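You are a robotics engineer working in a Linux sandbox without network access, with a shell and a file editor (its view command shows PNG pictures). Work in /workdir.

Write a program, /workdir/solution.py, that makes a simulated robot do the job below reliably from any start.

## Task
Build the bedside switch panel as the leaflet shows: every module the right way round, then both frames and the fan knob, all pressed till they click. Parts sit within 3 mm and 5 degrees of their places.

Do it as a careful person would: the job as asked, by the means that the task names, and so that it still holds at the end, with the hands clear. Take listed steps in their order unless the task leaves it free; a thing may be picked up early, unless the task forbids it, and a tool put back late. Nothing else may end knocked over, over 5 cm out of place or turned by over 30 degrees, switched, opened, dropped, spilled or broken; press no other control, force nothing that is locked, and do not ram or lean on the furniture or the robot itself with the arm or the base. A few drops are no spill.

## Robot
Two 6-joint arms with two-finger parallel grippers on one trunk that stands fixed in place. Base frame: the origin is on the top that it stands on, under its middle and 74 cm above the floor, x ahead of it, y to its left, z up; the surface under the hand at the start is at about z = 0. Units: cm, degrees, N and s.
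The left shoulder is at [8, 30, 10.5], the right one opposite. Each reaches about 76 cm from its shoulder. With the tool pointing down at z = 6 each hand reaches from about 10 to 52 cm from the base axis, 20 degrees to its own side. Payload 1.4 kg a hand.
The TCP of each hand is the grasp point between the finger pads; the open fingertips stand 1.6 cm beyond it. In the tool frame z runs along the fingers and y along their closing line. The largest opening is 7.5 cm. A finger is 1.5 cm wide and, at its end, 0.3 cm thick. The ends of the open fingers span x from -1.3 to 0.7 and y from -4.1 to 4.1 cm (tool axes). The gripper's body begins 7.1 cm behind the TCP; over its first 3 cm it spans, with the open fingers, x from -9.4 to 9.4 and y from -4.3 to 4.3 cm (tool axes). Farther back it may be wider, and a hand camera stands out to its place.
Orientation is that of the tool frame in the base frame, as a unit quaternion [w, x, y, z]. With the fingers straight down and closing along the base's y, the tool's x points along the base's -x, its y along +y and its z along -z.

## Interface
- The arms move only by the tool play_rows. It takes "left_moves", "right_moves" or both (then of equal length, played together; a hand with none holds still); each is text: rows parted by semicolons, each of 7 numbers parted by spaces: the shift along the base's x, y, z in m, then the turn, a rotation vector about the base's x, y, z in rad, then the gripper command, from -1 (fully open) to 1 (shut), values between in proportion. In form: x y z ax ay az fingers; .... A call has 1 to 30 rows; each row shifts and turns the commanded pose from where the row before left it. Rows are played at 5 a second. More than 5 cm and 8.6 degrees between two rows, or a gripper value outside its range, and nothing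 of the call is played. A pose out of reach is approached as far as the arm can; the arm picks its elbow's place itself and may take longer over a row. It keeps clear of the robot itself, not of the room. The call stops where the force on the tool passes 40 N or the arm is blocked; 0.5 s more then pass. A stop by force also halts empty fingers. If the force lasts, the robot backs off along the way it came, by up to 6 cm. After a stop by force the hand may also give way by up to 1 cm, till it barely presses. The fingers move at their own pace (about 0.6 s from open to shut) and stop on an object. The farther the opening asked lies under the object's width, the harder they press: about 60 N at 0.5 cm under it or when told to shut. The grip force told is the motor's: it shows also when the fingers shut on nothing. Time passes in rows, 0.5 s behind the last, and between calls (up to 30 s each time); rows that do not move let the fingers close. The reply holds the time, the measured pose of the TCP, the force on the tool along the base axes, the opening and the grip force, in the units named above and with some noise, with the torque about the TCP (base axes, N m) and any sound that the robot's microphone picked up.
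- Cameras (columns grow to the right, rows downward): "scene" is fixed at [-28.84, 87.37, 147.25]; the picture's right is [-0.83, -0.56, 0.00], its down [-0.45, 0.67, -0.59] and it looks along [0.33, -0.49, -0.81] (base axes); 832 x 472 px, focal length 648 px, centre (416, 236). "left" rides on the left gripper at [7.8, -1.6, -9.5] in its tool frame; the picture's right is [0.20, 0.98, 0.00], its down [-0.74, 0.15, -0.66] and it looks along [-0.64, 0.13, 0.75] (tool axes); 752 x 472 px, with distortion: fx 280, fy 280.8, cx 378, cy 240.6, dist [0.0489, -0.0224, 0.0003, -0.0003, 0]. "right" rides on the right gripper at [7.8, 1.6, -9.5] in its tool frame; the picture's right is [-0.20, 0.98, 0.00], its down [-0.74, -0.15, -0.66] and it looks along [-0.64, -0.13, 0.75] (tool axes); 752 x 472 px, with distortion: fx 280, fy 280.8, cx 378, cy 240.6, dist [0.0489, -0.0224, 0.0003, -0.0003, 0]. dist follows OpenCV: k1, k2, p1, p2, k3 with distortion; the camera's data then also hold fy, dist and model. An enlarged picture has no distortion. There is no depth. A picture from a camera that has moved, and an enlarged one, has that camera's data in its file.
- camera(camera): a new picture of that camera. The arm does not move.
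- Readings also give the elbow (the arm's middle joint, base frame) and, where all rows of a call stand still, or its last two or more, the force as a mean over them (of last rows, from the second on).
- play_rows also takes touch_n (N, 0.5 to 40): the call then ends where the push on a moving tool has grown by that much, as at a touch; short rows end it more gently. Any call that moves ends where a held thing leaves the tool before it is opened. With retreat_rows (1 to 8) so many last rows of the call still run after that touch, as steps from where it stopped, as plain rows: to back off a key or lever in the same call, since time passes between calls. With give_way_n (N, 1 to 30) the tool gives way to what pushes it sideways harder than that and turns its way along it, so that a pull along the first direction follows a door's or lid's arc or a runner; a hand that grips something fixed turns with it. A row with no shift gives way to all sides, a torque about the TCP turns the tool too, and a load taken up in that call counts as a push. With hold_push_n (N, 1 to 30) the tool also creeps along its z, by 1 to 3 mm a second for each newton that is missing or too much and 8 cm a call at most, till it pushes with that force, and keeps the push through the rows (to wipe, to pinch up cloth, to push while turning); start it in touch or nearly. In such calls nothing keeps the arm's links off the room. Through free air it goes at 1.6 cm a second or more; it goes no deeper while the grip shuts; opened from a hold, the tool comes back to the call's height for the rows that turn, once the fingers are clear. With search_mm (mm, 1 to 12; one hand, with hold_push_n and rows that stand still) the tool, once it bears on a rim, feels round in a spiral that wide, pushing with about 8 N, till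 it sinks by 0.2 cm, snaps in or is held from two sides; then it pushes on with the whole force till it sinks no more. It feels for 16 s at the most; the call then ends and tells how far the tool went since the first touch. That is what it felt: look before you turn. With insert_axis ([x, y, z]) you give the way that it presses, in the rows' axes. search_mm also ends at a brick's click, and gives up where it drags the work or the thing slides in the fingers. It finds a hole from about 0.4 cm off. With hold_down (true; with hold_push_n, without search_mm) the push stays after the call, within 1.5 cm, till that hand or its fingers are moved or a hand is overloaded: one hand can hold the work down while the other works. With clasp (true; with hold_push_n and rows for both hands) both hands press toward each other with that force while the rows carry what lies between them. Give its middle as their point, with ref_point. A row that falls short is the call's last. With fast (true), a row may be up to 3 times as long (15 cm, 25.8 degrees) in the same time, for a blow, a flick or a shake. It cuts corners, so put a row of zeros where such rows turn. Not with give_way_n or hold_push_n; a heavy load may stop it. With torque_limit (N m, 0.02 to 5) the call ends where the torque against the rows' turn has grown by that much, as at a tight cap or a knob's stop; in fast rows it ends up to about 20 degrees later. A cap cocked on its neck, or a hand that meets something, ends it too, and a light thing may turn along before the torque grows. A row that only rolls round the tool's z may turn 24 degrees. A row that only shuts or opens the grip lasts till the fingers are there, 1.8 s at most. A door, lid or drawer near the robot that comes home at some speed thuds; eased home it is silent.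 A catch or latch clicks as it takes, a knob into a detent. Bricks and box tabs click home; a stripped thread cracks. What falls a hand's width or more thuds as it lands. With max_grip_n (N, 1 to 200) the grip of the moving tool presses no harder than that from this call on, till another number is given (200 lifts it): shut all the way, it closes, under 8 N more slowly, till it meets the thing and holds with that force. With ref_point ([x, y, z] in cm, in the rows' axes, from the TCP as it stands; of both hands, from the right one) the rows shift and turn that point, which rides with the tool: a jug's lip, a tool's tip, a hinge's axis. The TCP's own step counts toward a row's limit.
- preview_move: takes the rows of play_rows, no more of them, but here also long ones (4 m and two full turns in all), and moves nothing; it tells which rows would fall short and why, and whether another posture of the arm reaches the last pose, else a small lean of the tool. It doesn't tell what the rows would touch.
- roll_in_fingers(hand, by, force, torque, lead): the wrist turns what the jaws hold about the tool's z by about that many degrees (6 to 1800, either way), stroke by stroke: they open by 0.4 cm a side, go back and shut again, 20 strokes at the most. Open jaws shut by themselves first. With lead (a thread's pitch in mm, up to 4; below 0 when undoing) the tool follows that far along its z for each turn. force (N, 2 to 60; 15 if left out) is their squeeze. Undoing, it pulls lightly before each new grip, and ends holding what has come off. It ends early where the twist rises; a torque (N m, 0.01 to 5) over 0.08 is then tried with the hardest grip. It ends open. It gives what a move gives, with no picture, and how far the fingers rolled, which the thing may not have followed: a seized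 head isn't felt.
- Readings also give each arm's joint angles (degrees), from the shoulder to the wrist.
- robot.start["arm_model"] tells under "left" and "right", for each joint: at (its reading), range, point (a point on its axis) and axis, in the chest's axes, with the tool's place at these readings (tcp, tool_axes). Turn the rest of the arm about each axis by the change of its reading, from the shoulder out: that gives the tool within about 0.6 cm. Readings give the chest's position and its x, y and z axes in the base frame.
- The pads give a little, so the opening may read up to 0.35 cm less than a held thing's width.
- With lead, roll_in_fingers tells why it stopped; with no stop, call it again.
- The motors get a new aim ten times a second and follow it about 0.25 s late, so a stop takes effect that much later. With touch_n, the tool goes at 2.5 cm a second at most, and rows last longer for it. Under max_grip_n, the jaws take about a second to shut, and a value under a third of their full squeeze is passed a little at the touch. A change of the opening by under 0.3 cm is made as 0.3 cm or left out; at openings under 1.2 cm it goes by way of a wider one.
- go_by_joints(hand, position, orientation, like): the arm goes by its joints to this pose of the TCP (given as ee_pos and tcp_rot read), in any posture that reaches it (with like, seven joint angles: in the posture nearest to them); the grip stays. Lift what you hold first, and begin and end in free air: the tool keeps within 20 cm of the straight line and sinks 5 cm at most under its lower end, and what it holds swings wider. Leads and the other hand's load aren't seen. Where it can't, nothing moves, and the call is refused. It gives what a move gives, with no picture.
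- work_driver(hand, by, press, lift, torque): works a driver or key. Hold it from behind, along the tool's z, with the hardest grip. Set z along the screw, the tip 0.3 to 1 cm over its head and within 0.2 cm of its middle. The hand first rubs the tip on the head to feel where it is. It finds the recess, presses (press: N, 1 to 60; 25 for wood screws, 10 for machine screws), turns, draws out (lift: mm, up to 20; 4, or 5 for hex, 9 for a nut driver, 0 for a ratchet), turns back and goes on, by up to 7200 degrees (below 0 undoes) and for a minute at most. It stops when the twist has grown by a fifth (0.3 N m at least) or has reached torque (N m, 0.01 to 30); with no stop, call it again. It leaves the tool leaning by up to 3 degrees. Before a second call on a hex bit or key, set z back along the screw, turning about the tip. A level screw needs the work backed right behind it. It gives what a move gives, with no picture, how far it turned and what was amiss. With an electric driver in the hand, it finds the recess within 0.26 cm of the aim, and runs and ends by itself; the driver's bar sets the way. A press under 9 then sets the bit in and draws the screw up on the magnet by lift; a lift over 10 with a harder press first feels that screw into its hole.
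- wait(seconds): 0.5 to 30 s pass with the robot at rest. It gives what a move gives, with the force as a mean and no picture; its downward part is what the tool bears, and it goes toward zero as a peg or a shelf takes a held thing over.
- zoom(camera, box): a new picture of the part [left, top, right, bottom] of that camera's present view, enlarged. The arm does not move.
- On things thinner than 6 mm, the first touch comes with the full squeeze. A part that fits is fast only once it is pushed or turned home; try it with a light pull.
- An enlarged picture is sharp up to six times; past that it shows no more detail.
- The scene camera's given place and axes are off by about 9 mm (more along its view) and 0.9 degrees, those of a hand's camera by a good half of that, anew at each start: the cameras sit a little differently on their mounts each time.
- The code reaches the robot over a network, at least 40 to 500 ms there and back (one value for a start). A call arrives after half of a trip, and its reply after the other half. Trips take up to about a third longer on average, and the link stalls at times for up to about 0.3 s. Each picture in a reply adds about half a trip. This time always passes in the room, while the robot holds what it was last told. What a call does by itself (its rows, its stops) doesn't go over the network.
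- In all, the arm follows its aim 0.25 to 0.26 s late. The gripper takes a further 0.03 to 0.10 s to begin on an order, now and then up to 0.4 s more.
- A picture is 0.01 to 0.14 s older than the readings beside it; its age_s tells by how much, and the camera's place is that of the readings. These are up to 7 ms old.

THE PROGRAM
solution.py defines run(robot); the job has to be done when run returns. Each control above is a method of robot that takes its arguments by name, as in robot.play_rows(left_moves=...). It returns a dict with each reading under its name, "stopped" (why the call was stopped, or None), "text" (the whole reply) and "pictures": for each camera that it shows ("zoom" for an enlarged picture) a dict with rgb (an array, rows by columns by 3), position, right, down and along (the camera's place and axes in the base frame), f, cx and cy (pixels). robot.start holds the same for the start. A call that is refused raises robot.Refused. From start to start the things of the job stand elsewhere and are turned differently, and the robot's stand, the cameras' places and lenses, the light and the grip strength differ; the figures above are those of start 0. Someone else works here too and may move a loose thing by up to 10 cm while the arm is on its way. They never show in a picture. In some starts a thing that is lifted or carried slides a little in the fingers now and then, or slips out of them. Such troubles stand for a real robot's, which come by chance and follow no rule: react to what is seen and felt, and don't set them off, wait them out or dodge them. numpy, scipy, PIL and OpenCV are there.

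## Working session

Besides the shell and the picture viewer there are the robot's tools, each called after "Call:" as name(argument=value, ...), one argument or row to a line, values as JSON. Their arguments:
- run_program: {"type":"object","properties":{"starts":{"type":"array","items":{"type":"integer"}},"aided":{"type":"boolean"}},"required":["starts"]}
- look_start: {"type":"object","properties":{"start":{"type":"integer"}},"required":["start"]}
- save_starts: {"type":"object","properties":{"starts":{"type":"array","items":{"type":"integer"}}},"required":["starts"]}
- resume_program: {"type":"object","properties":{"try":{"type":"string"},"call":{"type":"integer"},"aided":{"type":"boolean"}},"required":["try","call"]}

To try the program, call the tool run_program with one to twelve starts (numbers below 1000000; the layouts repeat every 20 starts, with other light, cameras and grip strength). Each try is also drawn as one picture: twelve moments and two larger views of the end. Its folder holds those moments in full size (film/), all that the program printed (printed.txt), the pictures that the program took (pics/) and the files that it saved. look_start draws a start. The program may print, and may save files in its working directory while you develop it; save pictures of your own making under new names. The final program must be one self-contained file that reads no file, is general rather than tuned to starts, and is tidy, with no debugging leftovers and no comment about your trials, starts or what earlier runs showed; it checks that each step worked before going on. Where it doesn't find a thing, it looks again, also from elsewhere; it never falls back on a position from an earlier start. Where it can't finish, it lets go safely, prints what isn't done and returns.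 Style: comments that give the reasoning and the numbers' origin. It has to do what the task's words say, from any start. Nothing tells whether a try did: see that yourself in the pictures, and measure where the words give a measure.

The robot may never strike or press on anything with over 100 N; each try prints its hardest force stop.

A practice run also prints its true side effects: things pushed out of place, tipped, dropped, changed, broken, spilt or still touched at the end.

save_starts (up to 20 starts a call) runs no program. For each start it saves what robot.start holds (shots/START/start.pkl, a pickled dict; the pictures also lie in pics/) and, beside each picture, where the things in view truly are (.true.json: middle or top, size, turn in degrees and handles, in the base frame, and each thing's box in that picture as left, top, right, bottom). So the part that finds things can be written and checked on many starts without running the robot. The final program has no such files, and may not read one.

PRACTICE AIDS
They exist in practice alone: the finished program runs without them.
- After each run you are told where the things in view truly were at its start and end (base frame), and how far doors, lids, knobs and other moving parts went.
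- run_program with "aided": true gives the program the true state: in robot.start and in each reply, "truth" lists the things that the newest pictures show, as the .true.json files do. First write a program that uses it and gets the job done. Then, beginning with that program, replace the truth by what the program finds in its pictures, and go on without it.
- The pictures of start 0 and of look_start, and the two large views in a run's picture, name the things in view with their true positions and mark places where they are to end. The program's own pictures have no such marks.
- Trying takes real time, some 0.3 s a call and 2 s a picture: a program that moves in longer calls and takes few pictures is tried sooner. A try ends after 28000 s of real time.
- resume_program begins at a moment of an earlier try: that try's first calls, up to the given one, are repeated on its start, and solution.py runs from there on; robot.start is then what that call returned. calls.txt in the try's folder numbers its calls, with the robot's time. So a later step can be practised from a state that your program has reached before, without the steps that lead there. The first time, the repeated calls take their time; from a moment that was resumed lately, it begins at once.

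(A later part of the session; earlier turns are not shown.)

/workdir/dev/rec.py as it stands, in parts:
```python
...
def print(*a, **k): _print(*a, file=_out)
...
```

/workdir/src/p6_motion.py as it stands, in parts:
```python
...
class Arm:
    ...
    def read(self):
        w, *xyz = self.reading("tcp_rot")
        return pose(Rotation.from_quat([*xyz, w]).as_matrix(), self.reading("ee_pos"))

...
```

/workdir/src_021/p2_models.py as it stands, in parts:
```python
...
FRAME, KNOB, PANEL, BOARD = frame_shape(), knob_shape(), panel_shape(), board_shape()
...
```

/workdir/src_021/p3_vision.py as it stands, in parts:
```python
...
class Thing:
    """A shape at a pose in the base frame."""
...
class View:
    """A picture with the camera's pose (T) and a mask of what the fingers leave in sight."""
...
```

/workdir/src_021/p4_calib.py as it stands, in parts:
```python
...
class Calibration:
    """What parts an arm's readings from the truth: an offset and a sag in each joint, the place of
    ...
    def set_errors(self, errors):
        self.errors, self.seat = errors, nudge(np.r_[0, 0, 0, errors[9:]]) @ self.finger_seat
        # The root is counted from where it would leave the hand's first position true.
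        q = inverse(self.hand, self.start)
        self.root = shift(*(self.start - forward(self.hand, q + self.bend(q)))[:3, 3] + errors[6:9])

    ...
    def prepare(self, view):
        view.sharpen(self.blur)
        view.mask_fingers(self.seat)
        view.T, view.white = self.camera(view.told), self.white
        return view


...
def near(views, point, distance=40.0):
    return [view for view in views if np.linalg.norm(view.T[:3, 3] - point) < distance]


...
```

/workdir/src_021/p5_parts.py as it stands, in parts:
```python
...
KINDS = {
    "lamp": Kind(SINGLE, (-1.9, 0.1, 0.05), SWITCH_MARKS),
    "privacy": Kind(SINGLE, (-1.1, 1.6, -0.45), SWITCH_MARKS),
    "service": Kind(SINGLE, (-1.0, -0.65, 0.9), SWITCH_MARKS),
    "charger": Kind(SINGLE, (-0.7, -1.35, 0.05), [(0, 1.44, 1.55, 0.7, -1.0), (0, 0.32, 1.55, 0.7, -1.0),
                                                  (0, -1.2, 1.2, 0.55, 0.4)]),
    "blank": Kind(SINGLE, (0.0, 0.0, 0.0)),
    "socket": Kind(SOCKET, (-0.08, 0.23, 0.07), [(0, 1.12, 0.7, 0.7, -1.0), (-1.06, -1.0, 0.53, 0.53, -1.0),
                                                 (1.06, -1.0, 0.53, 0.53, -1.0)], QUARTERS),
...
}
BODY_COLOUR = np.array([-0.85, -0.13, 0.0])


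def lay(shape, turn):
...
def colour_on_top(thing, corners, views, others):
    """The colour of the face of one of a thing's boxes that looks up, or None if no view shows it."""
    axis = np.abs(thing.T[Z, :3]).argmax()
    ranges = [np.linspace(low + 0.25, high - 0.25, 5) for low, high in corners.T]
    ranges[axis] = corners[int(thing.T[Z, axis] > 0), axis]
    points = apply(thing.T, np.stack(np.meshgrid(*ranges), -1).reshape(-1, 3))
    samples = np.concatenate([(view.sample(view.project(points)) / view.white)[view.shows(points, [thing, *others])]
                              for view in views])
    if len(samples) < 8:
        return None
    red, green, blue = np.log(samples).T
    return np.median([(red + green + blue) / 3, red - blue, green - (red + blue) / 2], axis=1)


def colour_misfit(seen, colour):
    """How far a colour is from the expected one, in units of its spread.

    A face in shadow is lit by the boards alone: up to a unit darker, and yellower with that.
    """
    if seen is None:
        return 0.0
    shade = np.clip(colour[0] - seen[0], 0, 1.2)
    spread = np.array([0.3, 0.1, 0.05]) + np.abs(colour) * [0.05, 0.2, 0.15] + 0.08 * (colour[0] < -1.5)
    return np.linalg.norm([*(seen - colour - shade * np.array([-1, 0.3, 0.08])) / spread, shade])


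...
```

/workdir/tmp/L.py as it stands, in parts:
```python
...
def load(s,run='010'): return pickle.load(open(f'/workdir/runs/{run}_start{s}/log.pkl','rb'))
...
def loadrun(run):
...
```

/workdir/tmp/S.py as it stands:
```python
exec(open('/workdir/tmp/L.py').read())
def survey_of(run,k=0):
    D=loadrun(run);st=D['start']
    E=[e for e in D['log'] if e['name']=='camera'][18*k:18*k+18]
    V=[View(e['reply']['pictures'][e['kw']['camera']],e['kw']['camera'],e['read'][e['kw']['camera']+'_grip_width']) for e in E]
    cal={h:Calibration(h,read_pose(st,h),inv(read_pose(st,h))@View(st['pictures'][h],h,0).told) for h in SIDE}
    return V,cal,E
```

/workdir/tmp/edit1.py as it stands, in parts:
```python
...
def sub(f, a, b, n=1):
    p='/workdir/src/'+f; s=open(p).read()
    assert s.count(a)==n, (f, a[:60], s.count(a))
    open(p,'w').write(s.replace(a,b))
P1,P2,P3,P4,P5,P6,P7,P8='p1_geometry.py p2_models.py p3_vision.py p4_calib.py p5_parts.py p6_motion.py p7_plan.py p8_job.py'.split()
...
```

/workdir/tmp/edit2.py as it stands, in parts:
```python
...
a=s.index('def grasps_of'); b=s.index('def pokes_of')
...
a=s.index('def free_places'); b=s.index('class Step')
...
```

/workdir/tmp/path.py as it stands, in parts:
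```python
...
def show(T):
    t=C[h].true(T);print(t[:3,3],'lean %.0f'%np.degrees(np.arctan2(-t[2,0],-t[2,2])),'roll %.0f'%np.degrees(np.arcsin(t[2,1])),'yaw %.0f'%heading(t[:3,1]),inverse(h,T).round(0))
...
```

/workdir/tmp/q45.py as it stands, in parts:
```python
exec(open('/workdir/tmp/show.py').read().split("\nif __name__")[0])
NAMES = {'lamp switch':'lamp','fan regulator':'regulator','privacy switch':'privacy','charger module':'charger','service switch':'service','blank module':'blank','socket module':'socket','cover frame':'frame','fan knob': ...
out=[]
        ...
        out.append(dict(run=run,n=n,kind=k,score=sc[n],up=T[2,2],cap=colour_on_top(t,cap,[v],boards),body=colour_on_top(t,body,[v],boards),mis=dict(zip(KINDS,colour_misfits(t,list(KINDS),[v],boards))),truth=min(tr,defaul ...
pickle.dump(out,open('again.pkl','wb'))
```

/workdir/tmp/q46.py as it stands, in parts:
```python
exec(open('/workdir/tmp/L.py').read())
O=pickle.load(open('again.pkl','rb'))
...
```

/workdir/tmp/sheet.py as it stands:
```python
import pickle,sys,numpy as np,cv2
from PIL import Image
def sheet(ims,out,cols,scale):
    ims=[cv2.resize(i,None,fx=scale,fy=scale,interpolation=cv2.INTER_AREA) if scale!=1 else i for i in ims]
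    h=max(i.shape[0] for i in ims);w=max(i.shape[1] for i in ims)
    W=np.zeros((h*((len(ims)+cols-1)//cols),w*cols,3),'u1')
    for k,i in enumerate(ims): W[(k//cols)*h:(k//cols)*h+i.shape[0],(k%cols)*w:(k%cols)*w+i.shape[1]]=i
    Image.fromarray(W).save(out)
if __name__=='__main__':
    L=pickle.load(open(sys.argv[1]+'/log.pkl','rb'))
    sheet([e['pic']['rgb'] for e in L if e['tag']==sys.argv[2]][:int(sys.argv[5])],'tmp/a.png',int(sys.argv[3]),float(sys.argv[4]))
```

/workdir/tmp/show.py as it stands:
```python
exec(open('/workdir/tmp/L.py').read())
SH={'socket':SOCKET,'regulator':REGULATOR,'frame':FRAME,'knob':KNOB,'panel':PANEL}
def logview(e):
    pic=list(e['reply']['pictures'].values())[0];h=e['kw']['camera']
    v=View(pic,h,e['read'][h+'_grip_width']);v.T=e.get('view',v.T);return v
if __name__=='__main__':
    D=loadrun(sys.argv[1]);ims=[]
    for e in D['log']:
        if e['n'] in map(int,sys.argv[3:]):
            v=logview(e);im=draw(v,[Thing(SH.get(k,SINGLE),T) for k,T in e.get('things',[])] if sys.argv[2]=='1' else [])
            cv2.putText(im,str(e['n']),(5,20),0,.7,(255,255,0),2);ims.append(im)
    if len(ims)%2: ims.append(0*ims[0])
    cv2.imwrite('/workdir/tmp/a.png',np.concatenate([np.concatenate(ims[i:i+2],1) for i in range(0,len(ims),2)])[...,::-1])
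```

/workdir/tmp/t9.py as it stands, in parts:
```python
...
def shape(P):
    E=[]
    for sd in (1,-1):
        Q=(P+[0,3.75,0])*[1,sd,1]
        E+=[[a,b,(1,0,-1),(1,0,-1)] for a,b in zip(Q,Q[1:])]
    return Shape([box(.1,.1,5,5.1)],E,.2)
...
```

```bash
cd /workdir/tmp; export OMP_NUM_THREADS=1; python3 show.py 021_start38 0 338 232; grep -v "^  off\|pressed\|heard\|search\|searc=\|^  #.*panel" ../runs/021_start38/dev.txt | grep -v "^ *$" | cut -c1-210 | awk '/DROP/{f=1} f' | sed -n 1,62p
```

```text
DROP #88 lamp f 0.60 [ 28.1  -16.02   8.2 ]
SURVEY #109 ['right'] 7 41s panel [33.39  3.08] -88.8 missing []
    fr0.48(44,31,t0) so0.67(32,30,t1) ch0.48(25,39,t87) la0.57(33,39,t87) bl0.58(37,23,t86) pr0.75(26,28,t87) fr0.49(44,-22,t0) se0.62(27,-21,t0) la0.67(37,-16,t86) kn0.54(29,-13,t0) la0.53(33,-18,t180)
    TRUTH lamp [(([ 32.4, -18. ,   2.5]), -51.0), (([33.5, 38.7,  1.8]), -125.0), (([ 37.1, -16.1,   1.8]), 25.0)] FOUND [(([33.3 , 39.  ,  2.05]), (0.57), 87), (([ 37.19, -16.13,   2.  ]), (0.67), 86), (([ 32.
STEP #109 t196 lamp (lamp) right via 51 -35 w4.5 sure [ 37.19 -16.13   2.  ] [16.6  -7.    3.21] c4.3
  #111 again 0.93 18 [-0.35  0.11  0.02 -0.4  -0.18 -0.08]
SURVEY #129 ['right'] 12 51s panel [33.38  3.04] -88.7 missing []
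    fr0.48(44,31,t0) so0.67(32,30,t1) ch0.48(25,39,t87) la0.57(33,39,t87) bl0.58(37,23,t86) pr0.75(26,28,t87) fr0.48(44,-22,t0) se0.60(27,-21,t0) la0.54(37,-16,t86) kn0.53(29,-13,t0) la0.53(33,-18,t180)
    TRUTH lamp [(([ 32.4, -18. ,   2.5]), -51.0), (([33.5, 38.7,  1.8]), -125.0), (([ 37.1, -16.1,   1.8]), 25.0)] FOUND [(([33.3 , 39.  ,  2.05]), (0.57), 87), (([ 37.18, -16.1 ,   2.05]), (0.54), 86), (([ 32.
STEP #129 t251 lamp (lamp) right via 51 -35 w4.5 sure [ 37.18 -16.1    2.05] [16.6  -7.    3.21] c4.2
  #131 again 0.94 18 [-0.37  0.04  0.03 -0.32 -0.13 -0.13]
SURVEY #149 ['right'] 12 54s panel [33.38  3.06] -88.7 missing []
    fr0.48(44,31,t0) so0.67(32,30,t1) ch0.48(25,39,t87) la0.57(33,39,t87) bl0.58(37,23,t86) pr0.75(26,28,t87) fr0.48(44,-22,t1) se0.60(27,-21,t0) la0.45(37,-16,t86) kn0.55(29,-13,t0) la0.52(33,-18,t179)
    TRUTH lamp [(([ 32.4, -18. ,   2.5]), -51.0), (([33.5, 38.7,  1.8]), -125.0), (([ 37.1, -16.1,   1.8]), 25.0)] FOUND [(([33.3 , 39.  ,  2.05]), (0.57), 87), (([ 37.18, -16.1 ,   2.07]), (0.45), 86), (([ 32.
STEP #149 t307 lamp (lamp) right via 51 -35 w4.5 sure [ 37.18 -16.1    2.07] [16.6  -7.    3.21] c4.2
  #151 again 0.93 18 [-0.4   0.09  0.01  0.02 -0.08 -0.13]
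SURVEY #169 ['right'] 12 56s panel [33.36  3.04] -88.6 missing []
    fr0.48(44,31,t0) so0.67(32,30,t1) ch0.48(25,39,t87) la0.57(33,39,t87) bl0.58(37,23,t86) pr0.75(26,28,t87) fr0.48(44,-22,t0) se0.59(27,-21,t0) kn0.54(29,-13,t0) la0.42(29,-3,t1) la0.53(33,-18,t179)
    TRUTH lamp [(([ 32.4, -18. ,   2.5]), -51.0), (([33.5, 38.7,  1.8]), -125.0), (([ 37.1, -16.1,   1.8]), 25.0)] FOUND [(([33.3 , 39.  ,  2.05]), (0.57), 87), (([29.01, -2.77,  5.91]), (0.42), 1), (([ 32.57, 
STEP #169 t362 lamp (lamp) left IN 9 10 w4.5 sure [29.01 -2.77  5.91] [37.53  8.71  5.26] c0.8
  #172 again 0.39 78 [ 0.61 -0.12 -0.15  0.06  0.92 -0.72]
SURVEY #209 ['left', 'right'] 18 220s panel [33.46  3.18] -88.8 missing []
    fr0.49(44,31,t0) so0.69(32,30,t1) la0.52(24,39,t7) la0.58(33,39,t88) bl0.58(37,23,t86) pr0.75(26,28,t87) se0.60(27,-21,t0) ch0.53(37,-16,t86) kn0.55(29,-13,t0) fr0.42(44,-22,t1) la0.55(33,-18,t180)
    TRUTH lamp [(([ 32.4, -18. ,   2.5]), -51.0), (([33.5, 38.7,  1.8]), -125.0), (([ 37.1, -16.1,   1.8]), 25.0)] FOUND [(([24.31, 39.45,  1.39]), (0.52), 7), (([33.28, 39.12,  1.84]), (0.58), 88), (([ 32.57, 
STEP #209 t444 lamp (lamp) left IN -16 -10 w4.5 sure [24.31 39.45  1.39] [37.64  8.83  5.26] c1.5
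  #212 again 0.42 71 [ 0.29  0.2   0.54 -0.35 -0.07 -2.27]
SURVEY #230 ['left'] 24 9s panel [33.5   3.32] -88.7 missing []
    se0.60(27,-21,t0) ch0.53(37,-16,t86) kn0.55(29,-13,t0) fr0.42(44,-22,t1) la0.55(33,-18,t180) fr0.46(44,31,t0) so0.63(32,30,t1) la0.49(24,39,t7) la0.57(33,39,t86) bl0.60(37,23,t86) pr0.73(27,28,t87)
    TRUTH lamp [(([ 32.4, -18. ,   2.5]), -51.0), (([33.5, 38.7,  1.8]), -125.0), (([ 37.1, -16.1,   1.8]), 25.0)] FOUND [(([ 32.57, -18.03,   2.73]), (0.55), 180), (([24.06, 38.76,  1.65]), (0.49), 7), (([33.3
STEP #230 t500 lamp (lamp) left IN -1 5 w4.5 sure [24.06 38.76  1.65] [37.67  8.98  5.26] c0.6
  #232 again 0.45 66 [ 0.85  0.32 -1.23  0.09 -0.03 -0.06]
SURVEY #250 ['left'] 24 61s panel [33.47  3.33] -88.7 missing []
    se0.60(27,-21,t0) ch0.53(37,-16,t86) kn0.55(29,-13,t0) fr0.42(44,-22,t1) la0.55(33,-18,t180) fr0.49(44,31,t1) so0.66(32,30,t1) la0.55(33,39,t86) bl0.60(37,23,t86) pr0.74(26,28,t87) la0.56(38,-2,t7)
    TRUTH lamp [(([ 32.4, -18. ,   2.5]), -51.0), (([33.5, 38.7,  1.8]), -125.0), (([ 37.1, -16.1,   1.8]), 25.0)] FOUND [(([ 32.57, -18.03,   2.73]), (0.55), 180), (([33.31, 39.17,  1.76]), (0.55), 86), (([37.
STEP #250 t537 lamp (lamp) left via -1 -1 w4.5 ? [33.31 39.17  1.76] [34.2  39.19  1.93] c6.7
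  #252 again 0.80 77 [-0.   -0.05 -0.14  0.56 -0.43  0.7 ]
  #258 hand 0.79 65 [-0.15  0.18 -0.25 -0.04 -0.88  0.05]
STEP #261 t585 lamp (lamp) left via 46 -40 w4.5 ? [35.03 37.72  1.83] [35.   37.8   4.01] c4.1
  #263 again 0.88 65 [ 0.15  0.03  0.06  0.13 -0.62  0.73]
STEP #263 t592 lamp (lamp) left via 46 -40 w4.5 sure [34.97 37.76  1.67] [35.   37.8   4.01] c4.2
  #265 again 0.89 65 [-0.01  0.02 -0.07 -0.21  0.13  0.08]
  #271 hand 0.81 26 [ 0.09  0.09 -0.18 -0.   -0.02 -0.15]
STEP #273 t614 lamp (lamp) left IN 5 5 w4.5 sure [35.07 37.96  2.41] [37.64  8.98  5.26] c0.6
  #275 again 0.81 67 [-0.05 -0.13  0.01 -0.21  0.04  4.27]
  #281 hand 0.83 64 [ 0.45  0.12 -0.06  0.43 -0.23 -0.62]
STEP #294 t650 privacy (privacy) left via 2 1 w4.5 sure [26.49 28.16  1.87] [29.01 21.    1.93] c7.8
  #296 again 0.84 80 [ 0.05  0.08  0.11 -0.65  0.51 -0.74]
  #302 hand 0.85 60 [-0.07  0.13  0.06 -0.43 -0.86 -0.55]
STEP #305 t671 privacy (privacy) left via 46 -40 w4.5 sure [30.41 21.88  1.83] [19.4  10.    3.21] c5.3
  #307 again 0.84 78 [ 0.14 -0.26  0.17 -0.07  0.05  0.02]
  #313 hand 0.82 26 [ 0.2   0.19 -0.07  0.01 -0.01  0.01]
    #315 t693 left_=3 touch=10 p [19.53, 10.02, 4.09] F [-0.7, -0.2, -0.8] w 4.4 59.5 row 3 (left): the force on the tool changed by as much as wa 
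STEP #316 t695 privacy (privacy) right IN 14 10 w4.5 sure [19.99  9.79  1.61] [37.86 -0.06  5.26] c1.7
  #319 again 0.78 80 [-0.67 -0.18  0.37 -0.36 -2.62 -0.12]
  #325 hand 0.79 63 [-0.03 -0.14  0.06 -0.4  -1.82 -0.31]
STEP #336 t733 lamp (charger) right via 46 -40 w4.5 sure [ 37.18 -16.13   2.05] [ 36.6  -29.4    4.01] c1.4
  #338 again 0.91 32 [ 0.36  0.02  0.14  0.27 -0.09  0.26]
  #344 hand 0.81 26 [-0.18  0.05 -0.16  0.04  0.01 -0.03]
STEP #346 t764 lamp (frame) right via -1 0 w5.8 ? [ 43.64 -21.92   2.12] [ 36.4  -39.2    0.93] c0.5
  #348 again 0.82 202 [ 0.07 -0.16 -0.09 -0.31 -1.08 -0.05]
DROP #355 frame f 0.62 [ 40.18 -33.5    7.13]
SURVEY #376 ['right'] 6 40s panel [33.38  3.04] -88.7 missing []
```

View /workdir/tmp/a.png

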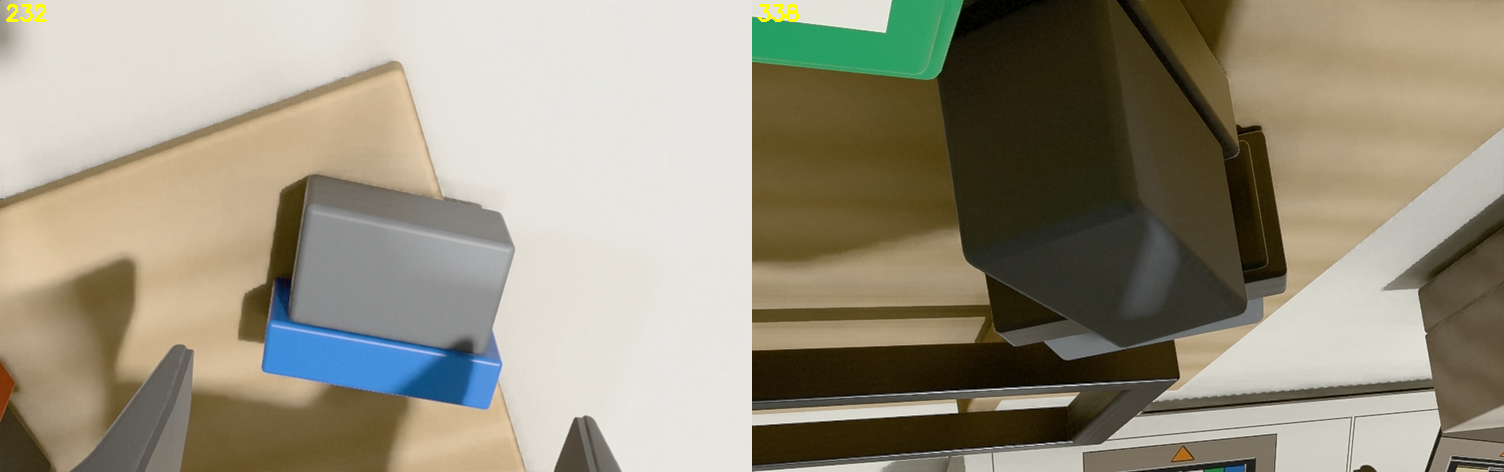

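```bash
cd /workdir/tmp; export OMP_NUM_THREADS=1; cat > q47.py <<'E'
exec(open('/workdir/tmp/L.py').read())
O=pickle.load(open('again.pkl','rb'))
S=['lamp','privacy','service','charger','blank']
for up in (1,0):
  print('upright' if up else 'lying')
  for k in S+['socket','regulator']:
    G=[o for o in O if o['kind']==k and o['truth'][1]==k and o['truth'][0]<.8 and o['score']>.6 and (o['up']>.7)==up and o['cap'] is not None]
    if not G: continue
    names=S if k in S else ['socket','regulator']
    M=np.array([[colour_misfit(o['cap'],KINDS[n].colour) for n in names] for o in G]);own=M[:,names.index(k)]
    print('  %-9s'%k,len(G),'own 50/95/100',np.percentile(own,[50,95,100]).round(1),' '.join('%s %s'%(n[:2],np.percentile(M[:,j]-own,[0,5,50]).round(1)) for j,n in enumerate(names) if n!=k))
for k in ('lamp','charger','service'):
    G=[o for o in O if o['kind']==k and o['truth'][1]==k and o['truth'][0]<.8 and o['score']>.6 and o['cap'] is not None]
    G.sort(key=lambda o:-colour_misfit(o['cap'],KINDS[k].colour))
    print(k,[(o['cap'].round(1).tolist(),round(o['up'])) for o in G[:8]])
E
python3 q47.py; cat pc_a.txt pc_b.txt | wc -l
```

```text
upright
  lamp      170 own 50/95/100 [1.  2.1 3. ] pr [3.4 3.9 4.6] se [2.4 3.2 4.5] ch [0.  1.3 2.8] bl [0.9 1.6 3.9]
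  privacy   46 own 50/95/100 [0.9 2.  2.8] la [4.5 6.8 8.7] se [ 8.5 10.2 11.9] ch [ 8.6 10.1 12.1] bl [12.5 14.3 17.8]
  service   39 own 50/95/100 [1.8 2.7 3.7] la [0.2 6.5 7.3] pr [ 4.6 11.5 12.5] ch [ 2.6 13.6 15.4] bl [ 3.6 19.4 21.6]
  charger   47 own 50/95/100 [3.8 5.9 6.2] la [2.4 5.4 6.2] pr [3.7 5.4 6.5] se [1.  1.1 2.9] bl [ 4.9 13.9 18.6]
  blank     39 own 50/95/100 [0.6 1.3 2. ] la [0.6 1.2 3.2] pr [3.6 4.4 5.6] se [3.7 4.5 5.8] ch [1.8 2.5 3.8]
  socket    42 own 50/95/100 [0.3 1.5 2.3] re [1.5 2.9 3.3]
  regulator 40 own 50/95/100 [0.8 1.8 2. ] so [-0.   0.9  2.8]
lying
  lamp      164 own 50/95/100 [1.6 3.2 4.1] pr [2.1 2.5 4. ] se [2.1 2.5 4.1] ch [-0.1  0.4  2.2] bl [-3.2 -1.1  1.6]
  privacy   49 own 50/95/100 [1.7 3.8 4.9] la [-0.5  1.   5.4] se [2.8 4.8 9. ] ch [1.6 4.2 9.1] bl [-0.1  4.  12. ]
  service   41 own 50/95/100 [1.8 4.2 5.6] la [-1.5 -1.   5.8] pr [ 1.8  4.  10.7] ch [-1.2  2.8 11.2] bl [-2.2  2.9 15.6]
  charger   56 own 50/95/100 [3.1 6.  6.9] la [0.8 1.1 3.1] pr [2.5 2.8 4.5] se [0.3 1.2 2.6] bl [0.2 2.5 9.6]
  blank     26 own 50/95/100 [0.8 1.7 2.3] la [0.1 1.  2.7] pr [3.2 4.  5.2] se [3.3 4.1 5.4] ch [1.4 2.2 3.4]
  socket    2 own 50/95/100 [2.3 2.7 2.7] re [0.4 0.6 2.4]
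lamp [([-0.0, -0.10000000149011612, -0.0], 0), ([-0.10000000149011612, -0.10000000149011612, -0.0], 0), ([-0.10000000149011612, -0.10000000149011612, -0.0], 0), ([-0.10000000149011612, -0.10000000149011612, -0.0], 0), ([-0.20000000298023224, -0.10000000149011612, -0.0], 0), ([-0.4000000059604645, -0.10000000149011612, -0.0], 0), ([-0.4000000059604645, -0.10000000149011612, -0.0], 0), ([-0.4000000059604645, -0.10000000149011612, -0.0], 0)]
charger [([-1.100000023841858, -2.200000047683716, 0.4000000059604645], 0), ([-1.0, -2.200000047683716, 0.4000000059604645], 0), ([-1.100000023841858, -2.0999999046325684, 0.4000000059604645], 0), ([-1.100000023841858, -2.0999999046325684, 0.4000000059604645], 1), ([-1.2000000476837158, -2.0999999046325684, 0.4000000059604645], 1), ([-1.2000000476837158, -2.0999999046325684, 0.4000000059604645], 0), ([-1.100000023841858, -2.0999999046325684, 0.4000000059604645], 1), ([-1.2000000476837158, -2.0999999046325684, 0.4000000059604645], 0)]
service [([0.10000000149011612, -0.10000000149011612, 0.20000000298023224], 0), ([-0.699999988079071, 0.0, 0.30000001192092896], 0), ([-1.2000000476837158, 0.10000000149011612, 0.4000000059604645], 0), ([-0.4000000059604645, -0.20000000298023224, 0.4000000059604645], 0), ([-0.5, -0.20000000298023224, 0.4000000059604645], 1), ([-1.2999999523162842, -1.2999999523162842, 1.100000023841858], 0), ([-0.5, -0.20000000298023224, 0.5], 0), ([-0.4000000059604645, -0.30000001192092896, 0.5], 0)]
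10
```

```bash
cd /workdir/tmp; export OMP_NUM_THREADS=1; cat > q48.py <<'E'
exec(open('/workdir/tmp/show.py').read().split("\nif __name__")[0])
NAMES = {'lamp switch':'lamp','fan regulator':'regulator','privacy switch':'privacy','charger module':'charger','service switch':'service','blank module':'blank','socket module':'socket','cover frame':'frame','fan knob':'knob'}
out=[]
for f in sorted(glob.glob('/workdir/runs/0[12]*_start*/log.pkl')):
    run=f.split('/')[-2]
    if int(run[:3])<19: continue
    D=loadrun(run);st=D['states'][min(D['states'])];V=[];TR={}
    for e in [e for e in D['log'] if e['name']=='camera'][:18]:
        h=e['kw']['camera'];start,told,seat,errors,tone,*_=st['cal'][h];c=Calibration(h,start,told);c.finger_seat=seat;c.white,c.blur=tone;c.set_errors(errors)
        V.append(c.prepare(View(list(e['reply']['pictures'].values())[0],h,e['read'][h+'_grip_width'])))
        for x in e['reply'].get('truth') or []:
            if x['name'] in NAMES: TR[tuple(np.round(x['centre']))]=x
    known=[Thing(BOARD,T,'board') for T in st['boards'].values()]+[Thing(PANEL,st['panel'])]
    for k,T,_ in st['parts']:
        t=Thing(KINDS[k].shape,T,k);close=near(V,t.middle,36);cap,body=t.shape.boxes[:2]
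        tr=min((np.linalg.norm(np.array(x['centre'])-t.middle),NAMES[x['name']]) for x in TR.values())
        out.append(dict(run=run,kind=k,up=T[2,2],cap=colour_on_top(t,cap,close,known),body=colour_on_top(t,body,close,known),truth=tr,score=1))
pickle.dump(out,open('first.pkl','wb'))
print([(o['run'],o['kind'],o['truth']) for o in out if o['truth'][1]!=o['kind'] or o['truth'][0]>.8])
E
python3 q48.py; sed 's/again.pkl/first.pkl/' q47.py | head -12 > q49.py; cat >> q49.py <<'E'
for k in KINDS:
    C=np.array([o['cap'] for o in O if o['kind']==k and o['cap'] is not None],float);print(k,np.percentile(C,[0,50,100],axis=0).T.round(2).tolist())
E
python3 q49.py
```

```text
[('021_start20', 'frame', (np.float64(1.1660422358990403), 'frame')), ('021_start34', 'lamp', (np.float64(17.398228951218822), 'service'))]  File "/workdir/tmp/q49.py", line 13
    for k in KINDS:
    ^^^
IndentationError: expected an indented block after 'for' statement on line 12
```

```bash
cd /workdir/tmp; export OMP_NUM_THREADS=1; sed 's/again.pkl/first.pkl/' q47.py | head -11 > q49.py; cat >> q49.py <<'E'
for k in KINDS:
    C=np.array([o['cap'] for o in O if o['kind']==k and o['cap'] is not None],float);print(k,np.percentile(C,[0,50,100],axis=0).T.round(2).tolist())
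E
python3 q49.py; head -3 ../runs/021_start34/dev.txt | cut -c1-300
```

```text
upright
  lamp      50 own 50/95/100 [0.7 1.6 1.9] pr [3.8 4.1 4.8] se [3.4 3.9 4.8] ch [1.4 2.1 2.9] bl [0.9 1.2 2.9]
  privacy   17 own 50/95/100 [0.7 2.1 2.2] la [3.6 4.4 8. ] se [ 7.7  8.5 11.6] ch [ 7.6  8.8 11. ] bl [ 9.1 10.6 16.6]
  service   13 own 50/95/100 [1.6 2.1 2.3] la [3.4 3.5 4.8] pr [ 8.8  8.8 10.3] ch [ 9.4  9.5 11.9] bl [11.7 11.9 14.8]
  charger   7 own 50/95/100 [1.7 2.8 2.8] la [6.3 6.3 6.7] pr [6.8 6.8 7.4] se [2.9 3.  3.9] bl [15.4 15.4 16.2]
  blank     20 own 50/95/100 [0.3 0.4 0.4] la [3.5 3.6 3.9] pr [5.7 5.8 6. ] se [5.8 5.9 6.1] ch [3.8 3.9 4.1]
  socket    36 own 50/95/100 [0.3 0.5 0.7] re [2.6 2.7 3.2]
  regulator 36 own 50/95/100 [0.3 2.4 2.7] so [1.1 1.8 3.1]
lying
  lamp      93 own 50/95/100 [0.9 2.6 2.9] pr [2.9 3.7 4.7] se [2.1 2.6 4.5] ch [-0.7  0.3  2.7] bl [0.5 1.1 3.4]
  privacy   19 own 50/95/100 [0.6 2.4 2.8] la [7.2 7.7 8.6] se [10.9 10.9 12.1] ch [10.3 10.7 12.2] bl [14.3 16.6 18.1]
  service   23 own 50/95/100 [1.  1.8 2.5] la [2.4 5.8 7.1] pr [ 7.4 11.  12.2] ch [ 7.2 12.1 14.6] bl [ 9.1 15.9 19.8]
  charger   29 own 50/95/100 [2.4 3.6 4.9] la [1.2 1.8 6.4] pr [2.9 3.3 6.7] se [2.  2.3 3.2] bl [ 2.8  4.4 16.3]
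  blank     16 own 50/95/100 [0.3 0.8 0.8] la [2.9 2.9 3.8] pr [5.2 5.3 5.9] se [5.2 5.3 6. ] ch [3.2 3.2 4. ]
lamp [[-2.42, -1.96, -0.73], [-0.46, 0.16, 0.44], [-0.02, 0.07, 0.18]]
privacy [[-1.54, -1.16, -0.76], [0.9, 1.74, 1.89], [-0.74, -0.44, -0.35]]
service [[-1.72, -1.01, -0.8], [-1.05, -0.55, -0.16], [0.59, 0.91, 1.15]]
charger [[-1.23, -0.82, -0.25], [-2.03, -1.53, -0.52], [-0.08, 0.14, 0.34]]
blank [[-0.18, 0.03, 0.16], [-0.03, -0.02, 0.0], [-0.01, -0.0, 0.0]]
socket [[-0.46, -0.24, -0.08], [0.21, 0.26, 0.3], [0.06, 0.08, 0.09]]
regulator [[-1.4, -0.47, -0.4], [-0.17, -0.09, 0.16], [-0.01, 0.0, 0.11]]
frame [[-2.34, -2.11, -0.47], [-0.22, 0.23, 0.5], [-0.0, 0.06, 0.18]]
knob [[-0.77, -0.52, 0.19], [-0.03, 0.05, 0.2], [-0.01, 0.02, 0.07]]
CALIB True 23 [6, 4] [4.58 4.12 4.12 3.91]
SURVEY #38 ['left', 'right'] 0 72s panel [36.12  2.62] -1.3 missing []
    fr0.61(43,29,t0) fr0.50(43,-21,t1) so0.72(35,31,t1) re0.62(33,-23,t1) la0.71(34,36,t0) bl0.67(34,21,t0) pr0.78(26,29,t0) la0.61(23,20,t86) ch0.60(23,34,t87) la0.41(9,-27,t1) se0.43(25,-21,t0) la0.48(28,-29,t87) kn0.47(29,-14,t0)
```

```bash
cd /workdir/tmp; export OMP_NUM_THREADS=1; cat > q50.py <<'E'
exec(open('/workdir/tmp/L.py').read())
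A=pickle.load(open('again.pkl','rb'));F=pickle.load(open('first.pkl','rb'))
good=lambda O:[o for o in O if o['truth'][1]==o['kind'] and o['truth'][0]<.8 and o['score']>.6 and o['cap'] is not None]
A,F=good(A),good(F)
AX=np.array([(1/3,1/3,1/3),(1,0,-1),(-.5,1,-.5)])
COL={k:KINDS[k].colour for k in KINDS}
COL.update(charger=np.array((-0.85,-1.8,0.25)),privacy=np.array((-1.15,1.75,-0.45)),service=np.array((-1.05,-0.72,0.97)),lamp=np.array((-2.0,0.12,0.06)),socket=np.array((-0.15,0.24,0.07)))
def new(seen,colour,gs=(0,.1,.2,.3,.45,.6,.8),gp=3.0,sp=(0.3,0.1,0.05),rel=(0.05,0.13,0.13),x=0.04):
    g=np.array(gs)[:,None]
    lit=0.5*np.log(np.exp(2*np.linalg.solve(AX,colour))+g**2)@AX.T
    shade=np.clip(lit[:,:1]-seen[0],0,1.2)
    spread=np.array(sp)+np.abs(lit)*rel+0.08*(lit[:,:1]<-1.5)+np.abs(lit[:,1:2])*[0,0,x]
    return np.linalg.norm(np.c_[(seen-lit-shade*np.array([-1,0.3,0.08]))/spread,shade,gp*g],axis=1).min()
S=['lamp','privacy','service','charger','blank']
def report(f,col):
    for nm,O in (('first',F),('again',A)):
        txt=[]
        for k in KINDS:
            G=[o for o in O if o['kind']==k];names=S if k in S else ['socket','regulator'] if k in('socket','regulator') else [k]
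            M=np.array([[f(o['cap'],col[n]) for n in names] for o in G]);own=M[:,names.index(k)]
            riv=np.delete(M,names.index(k),1);lead=(riv.min(1)-own) if riv.size else 0*own
            txt.append('%s %.1f/%.1f lead %.1f/%.1f/%.1f'%(k[:2],np.median(own),own.max(),*np.percentile(lead,[0,5,50])) if riv.size else '%s %.1f/%.1f'%(k[:2],np.median(own),own.max()))
        print(nm,' | '.join(txt))
report(colour_misfit,{k:KINDS[k].colour for k in KINDS})
for gp in (2,4): 
    print(gp);report(lambda s,c:new(s,c,gp=gp),COL)
E
python3 q50.py
```

```text
first la 0.9/2.9 lead -0.7/0.5/2.2 | pr 0.7/2.8 lead 3.6/5.7/8.5 | se 1.3/2.5 lead 2.4/3.5/6.6 | ch 2.4/4.9 lead 1.2/1.9/3.3 | bl 0.3/0.8 lead 2.9/3.1/3.9 | so 0.3/0.7 lead 2.6/2.7/3.2 | re 0.3/2.7 lead 1.1/1.8/3.1 | fr 0.7/3.4 | kn 0.8/2.0
again la 1.3/4.1 lead -3.2/-0.4/2.2 | pr 1.1/4.9 lead -0.5/1.9/8.2 | se 1.8/5.6 lead -2.2/0.5/7.0 | ch 3.4/6.9 lead 0.2/1.0/2.4 | bl 0.6/2.3 lead 0.1/1.0/3.1 | so 0.3/2.7 lead 0.4/2.6/3.3 | re 0.8/2.0 lead -0.0/0.9/2.8 | fr 0.8/2.9 | kn 0.8/2.5
2
first la 0.9/2.9 lead -1.0/-0.3/2.1 | pr 0.4/1.8 lead 4.9/6.3/8.8 | se 0.8/1.7 lead 3.5/3.8/4.5 | ch 0.5/1.3 lead 3.3/3.8/5.3 | bl 0.3/0.8 lead 0.7/1.0/1.5 | so 0.2/0.6 lead 1.8/2.3/2.8 | re 0.3/2.8 lead 1.4/2.0/3.2 | fr 0.7/2.6 | kn 0.8/2.0
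again la 1.1/3.2 lead -1.0/-0.0/1.8 | pr 0.8/2.1 lead 2.4/4.0/8.6 | se 1.3/3.3 lead 1.4/2.5/4.0 | ch 1.1/1.8 lead 2.5/3.2/5.9 | bl 0.6/2.3 lead -1.4/-0.5/1.0 | so 0.4/2.7 lead -0.2/1.6/2.9 | re 0.7/1.9 lead 0.6/1.1/2.9 | fr 0.8/3.2 | kn 0.8/2.5
4
first la 0.9/2.9 lead -0.7/0.1/2.2 | pr 0.5/1.8 lead 4.3/5.9/8.8 | se 1.0/1.8 lead 3.5/3.6/4.4 | ch 0.7/2.3 lead 2.3/3.1/5.2 | bl 0.3/0.8 lead 1.7/1.9/2.6 | so 0.2/0.6 lead 2.8/2.9/3.4 | re 0.3/2.8 lead 1.2/1.8/3.2 | fr 0.7/2.6 | kn 0.8/2.0
again la 1.2/3.2 lead -2.0/-0.2/2.2 | pr 0.9/3.0 lead 1.2/3.2/8.6 | se 1.5/3.3 lead 0.2/2.4/3.9 | ch 1.4/2.9 lead 1.6/2.5/5.9 | bl 0.6/2.3 lead -0.8/0.2/1.9 | so 0.4/2.7 lead 0.5/2.5/3.4 | re 0.7/2.0 lead -0.0/0.9/3.0 | fr 0.8/3.2 | kn 0.8/2.5
```

```bash
cd /workdir/tmp; export OMP_NUM_THREADS=1; sed '/^report(colour_misfit/,$d' q50.py > q51.py; cat >> q51.py <<'E'
def swaps(f,col):
    out=[]
    for run in sorted({o['run'] for o in F}):
        G=[o for o in F if o['run']==run and o['kind'] in S]
        M={(i,n):f(o['cap'],col[n]) for i,o in enumerate(G) for n in S}
        out.append(min((M[i,b['kind']]+M[j,a['kind']]-M[i,a['kind']]-M[j,b['kind']],a['kind'][:2]+b['kind'][:2]) for (i,a),(j,b) in itertools.combinations(enumerate(G),2) if a['kind']!=b['kind']))
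    return ' '.join('%.1f%s'%o for o in sorted(out)[:8])
print('old',swaps(colour_misfit,{k:KINDS[k].colour for k in KINDS}))
for gp in (3,4,5,6,8):
    print(gp,swaps(lambda s,c:new(s,c,gp=gp),COL))
report(lambda s,c:new(s,c,gp=5.5),COL)
E
python3 q51.py; cat sv.py | head -40
```

```text
old 3.6lach 4.1chla 4.4blla 4.4lach 4.5blla 4.8blla 4.8blla 4.9blla
3 2.7blla 2.8blla 3.0blla 3.1blla 3.2blla 3.2blla 3.5blla 3.5blla
4 3.2blla 3.3blla 3.5blla 3.6blla 3.7blla 3.7blla 3.9labl 3.9blla
5 3.6blla 3.7blla 3.8blla 3.9blla 4.1blla 4.1labl 4.1blla 4.3blla
6 3.9blla 4.0blla 4.2blla 4.2labl 4.3blla 4.4blla 4.4blla 4.6blla
8 4.3blla 4.3labl 4.4blla 4.5blla 4.7blla 4.7lach 4.8blla 4.8blla
first la 0.9/2.9 lead -0.5/0.4/2.3 | pr 0.5/1.8 lead 3.9/5.7/8.8 | se 1.2/2.0 lead 3.2/3.6/4.3 | ch 0.7/2.9 lead 1.8/2.7/5.1 | bl 0.3/0.8 lead 2.2/2.4/3.2 | so 0.2/0.6 lead 2.8/2.9/3.4 | re 0.3/2.8 lead 1.2/1.8/3.2 | fr 0.7/2.6 | kn 0.8/2.0
again la 1.2/3.5 lead -2.5/-0.3/2.3 | pr 0.9/3.8 lead 0.4/2.7/8.6 | se 1.5/3.9 lead -0.5/1.7/3.8 | ch 1.5/3.6 lead 0.9/2.0/5.9 | bl 0.6/2.3 lead -0.4/0.5/2.5 | so 0.4/2.7 lead 0.5/2.7/3.5 | re 0.7/2.0 lead -0.1/0.9/3.0 | fr 0.8/3.2 | kn 0.8/2.5
# offline survey check: sv.py [runs]
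exec(open('/workdir/tmp/S.py').read())
NAME={'regulator':'fan reg','knob':'fan knob','frame':'cover'}
ALL=[k for k,_ in SEATS]
def prepared(run):
    V,cal,E=survey_of(run);f=f'/workdir/tmp/cache/{run}.pkl'
    if not os.path.exists(f):
        M=calibrate(cal,V);pickle.dump(({h:(c.finger_seat,c.errors,c.white,c.blur) for h,c in cal.items()},[m.T for m in M]),open(f,'wb'));V,cal,E=survey_of(run)
    C,M=pickle.load(open(f,'rb'))
    for h,c in cal.items(): c.finger_seat,e,c.white,c.blur=C[h];c.set_errors(e)
    for v in V: cal[v.hand].prepare(v)
    truth={}
    for e in E:
        for t in e['reply'].get('truth') or []:
            if any(NAME.get(k,k) in t['name'] for k in KINDS): truth[(t['name'],round(t['centre'][0]),round(t['centre'][1]))]=t
    return V,cal,[Thing(sh,T,k) for sh,T,k in zip((PANEL,BOARD,BOARD),M,('panel','board','board'))],list(truth.values())
def judge(parts,truth):
    out=[];used=set();low=9
    for p in parts:
        c=[(np.linalg.norm(p.middle-t['centre']),i) for i,t in enumerate(truth) if NAME.get(p.kind,p.kind) in t['name']]
        d,i=min(c,default=(9,0));tilt=np.degrees(np.arccos(min(1,p.T[2,2])))
        if d>1: out.append('PHANTOM %s %.2f %s'%(p.kind,p.merit,p.middle.round(0)));continue
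        used.add(i);low=min(low,p.merit)
        if d>.45 or abs(tilt-truth[i]['tilt'])>6: out.append('off %s %.2f d%.1f t%.0f/%d'%(p.kind,p.merit,d,tilt,truth[i]['tilt']))
    out+=['MISSED %s %s t%d'%(t['name'],t['centre'],t['tilt']) for i,t in enumerate(truth) if i not in used and not any(np.linalg.norm(p.middle-t['centre'])<1 for p in parts)]
    return 'low %.2f '%low+'; '.join(out)
if __name__=='__main__':
    for run in sys.argv[1:]:
        V,cal,B,truth=prepared(run);t0=time.time()
        parts=find_parts(V,SIDE,ALL,B,B,[],[])
        print(run,len(parts),'%.0fs'%(time.time()-t0),judge(parts,truth),flush=True)
```

```bash
cd /workdir/tmp; export OMP_NUM_THREADS=1; cat > edit10.py <<'E'
from edit1 import *
sub(P5,'(-1.9, 0.1, 0.05)','(-2.0, 0.12, 0.06)')
sub(P5,'(-1.1, 1.6, -0.45)','(-1.15, 1.75, -0.45)')
sub(P5,'(-1.0, -0.65, 0.9)','(-1.05, -0.72, 0.97)')
sub(P5,'''(-0.7, -1.35, 0.05), [(0, 1.44, 1.55, 0.7, -1.0), (0, 0.32, 1.55, 0.7, -1.0),
 ''','''(-0.85, -1.8, 0.25), [(0, 1.44, 1.55, 0.7, -1.0), (0, 0.32, 1.55, 0.7, -1.0),
 ''')
sub(P5,'(-0.08, 0.23, 0.07)','(-0.15, 0.24, 0.07)')
sub(P5,'''BODY_COLOUR = np.array([-0.85, -0.13, 0.0])
''','''BODY_COLOUR = np.array([-0.85, -0.13, 0.0])
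COLOUR_AXES = np.array([(1 / 3, 1 / 3, 1 / 3), (1, 0, -1), (-0.5, 1, -0.5)])  # from red, green and blue
''')
sub(P5,'''    if len(samples) < 8:
        return None
    red, green, blue = np.log(samples).T
    return np.median([(red + green + blue) / 3, red - blue, green - (red + blue) / 2], axis=1)
''','''    return np.median(np.log(samples) @ COLOUR_AXES.T, axis=0) if len(samples) >= 8 else None
''')
sub(P5,'''    A face in shadow is lit by the boards alone: up to a unit darker, and yellower with that.
    """
    if seen is None:
        return 0.0
    shade = np.clip(colour[0] - seen[0], 0, 1.2)
    spread = np.array([0.3, 0.1, 0.05]) + np.abs(colour) * [0.05, 0.2, 0.15] + 0.08 * (colour[0] < -1.5)
    return np.linalg.norm([*(seen - colour - shade * np.array([-1, 0.3, 0.08])) / spread, shade])
''','''    A face that mirrors the light has white added to it. One in shadow is lit by the boards alone: up to a unit
    darker, and yellower with that. The spreads are those among pictures in many kinds of light.
    """
    if seen is None:
        return 0.0
    glint = np.linspace(0, 0.8, 9)[:, None]
    lit = np.log(np.hypot(np.exp(np.linalg.solve(COLOUR_AXES, colour)), glint)) @ COLOUR_AXES.T
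    shade = np.clip(lit[:, :1] - seen[0], 0, 1.2)
    spread = (0.3, 0.1, 0.05) + abs(lit) @ [(0.05, 0, 0), (0, 0.13, 0.04), (0, 0, 0.13)] + 0.08 * (lit[:, :1] < -1.5)
    return np.linalg.norm(np.c_[(seen - lit - shade * (-1, 0.3, 0.08)) / spread, shade, 5.5 * glint], axis=1).min()
''')
E
python3 edit10.py; cat > q52.py <<'E'
exec(open('/workdir/tmp/L.py').read())
O=pickle.load(open('again.pkl','rb'))
S=['lamp','privacy','service','charger','blank']
def tot(o,n):
    grey=colour_misfit(o['body'],BODY_COLOUR) if o['up']<.7 and o['kind'] not in('frame','knob') else 0
    return np.hypot(3 if o['cap'] is None else colour_misfit(o['cap'],KINDS[n].colour),grey)
for up in (1,0):
  for k in KINDS:
    G=[o for o in O if o['kind']==k and o['truth'][1]==k and o['truth'][0]<.8 and o['score']>.6 and (o['up']>.7)==up]
    if not G: continue
    names=S if k in S else ['socket','regulator'] if k in('socket','regulator') else [k]
    print(up,'%-9s'%k,'own max %.1f'%max(tot(o,k) for o in G),' '.join('%s %s'%(n[:2],np.percentile([tot(o,n) for o in G],[0,10,50]).round(1)) for n in names if n!=k and up))
E
python3 q52.py; cat pc_a.txt pc_b.txt | wc -l; cat S.py | head -20
```

```text
1 lamp      own max 3.1 pr [5.2 5.5 6.3] se [4.2 4.8 5.1] ch [2.7 3.7 4.4] bl [2.2 3.1 4.4]
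1 privacy   own max 2.2 la [6.4 8.2 9.7] se [11.3 13.2 14.6] ch [ 9.6 10.7 11.6] bl [14.5 15.8 18.8]
1 service   own max 2.8 la [3.9 8.1 8.9] pr [ 7.7 11.2 11.9] ch [4.9 5.1 5.7] bl [ 7.4 21.3 23.5]
1 charger   own max 2.5 la [ 5.5  9.3 10.4] pr [ 8.1 11.  11.9] se [5.4 6.2 7.1] bl [ 8.  19.8 22.3]
1 blank     own max 2.0 la [2.  2.3 3.1] pr [5.  5.1 5.2] se [4.5 4.6 4.8] ch [4.4 4.7 4.8]
1 socket    own max 2.3 re [3.  3.5 3.7]
1 regulator own max 2.0 so [2.  2.7 3.6]
1 frame     own max 3.2 
1 knob      own max 2.5 
0 lamp      own max 5.3 
0 privacy   own max 4.8 
0 service   own max 6.0 
0 charger   own max 4.8 
0 blank     own max 4.4 
0 socket    own max 3.6 
0 knob      own max 1.4 
17
exec(open('/workdir/tmp/L.py').read())
def survey_of(run,k=0):
    D=loadrun(run);st=D['start']
    E=[e for e in D['log'] if e['name']=='camera'][18*k:18*k+18]
    V=[View(e['reply']['pictures'][e['kw']['camera']],e['kw']['camera'],e['read'][e['kw']['camera']+'_grip_width']) for e in E]
    cal={h:Calibration(h,read_pose(st,h),inv(read_pose(st,h))@View(st['pictures'][h],h,0).told) for h in SIDE}
    return V,cal,E
```

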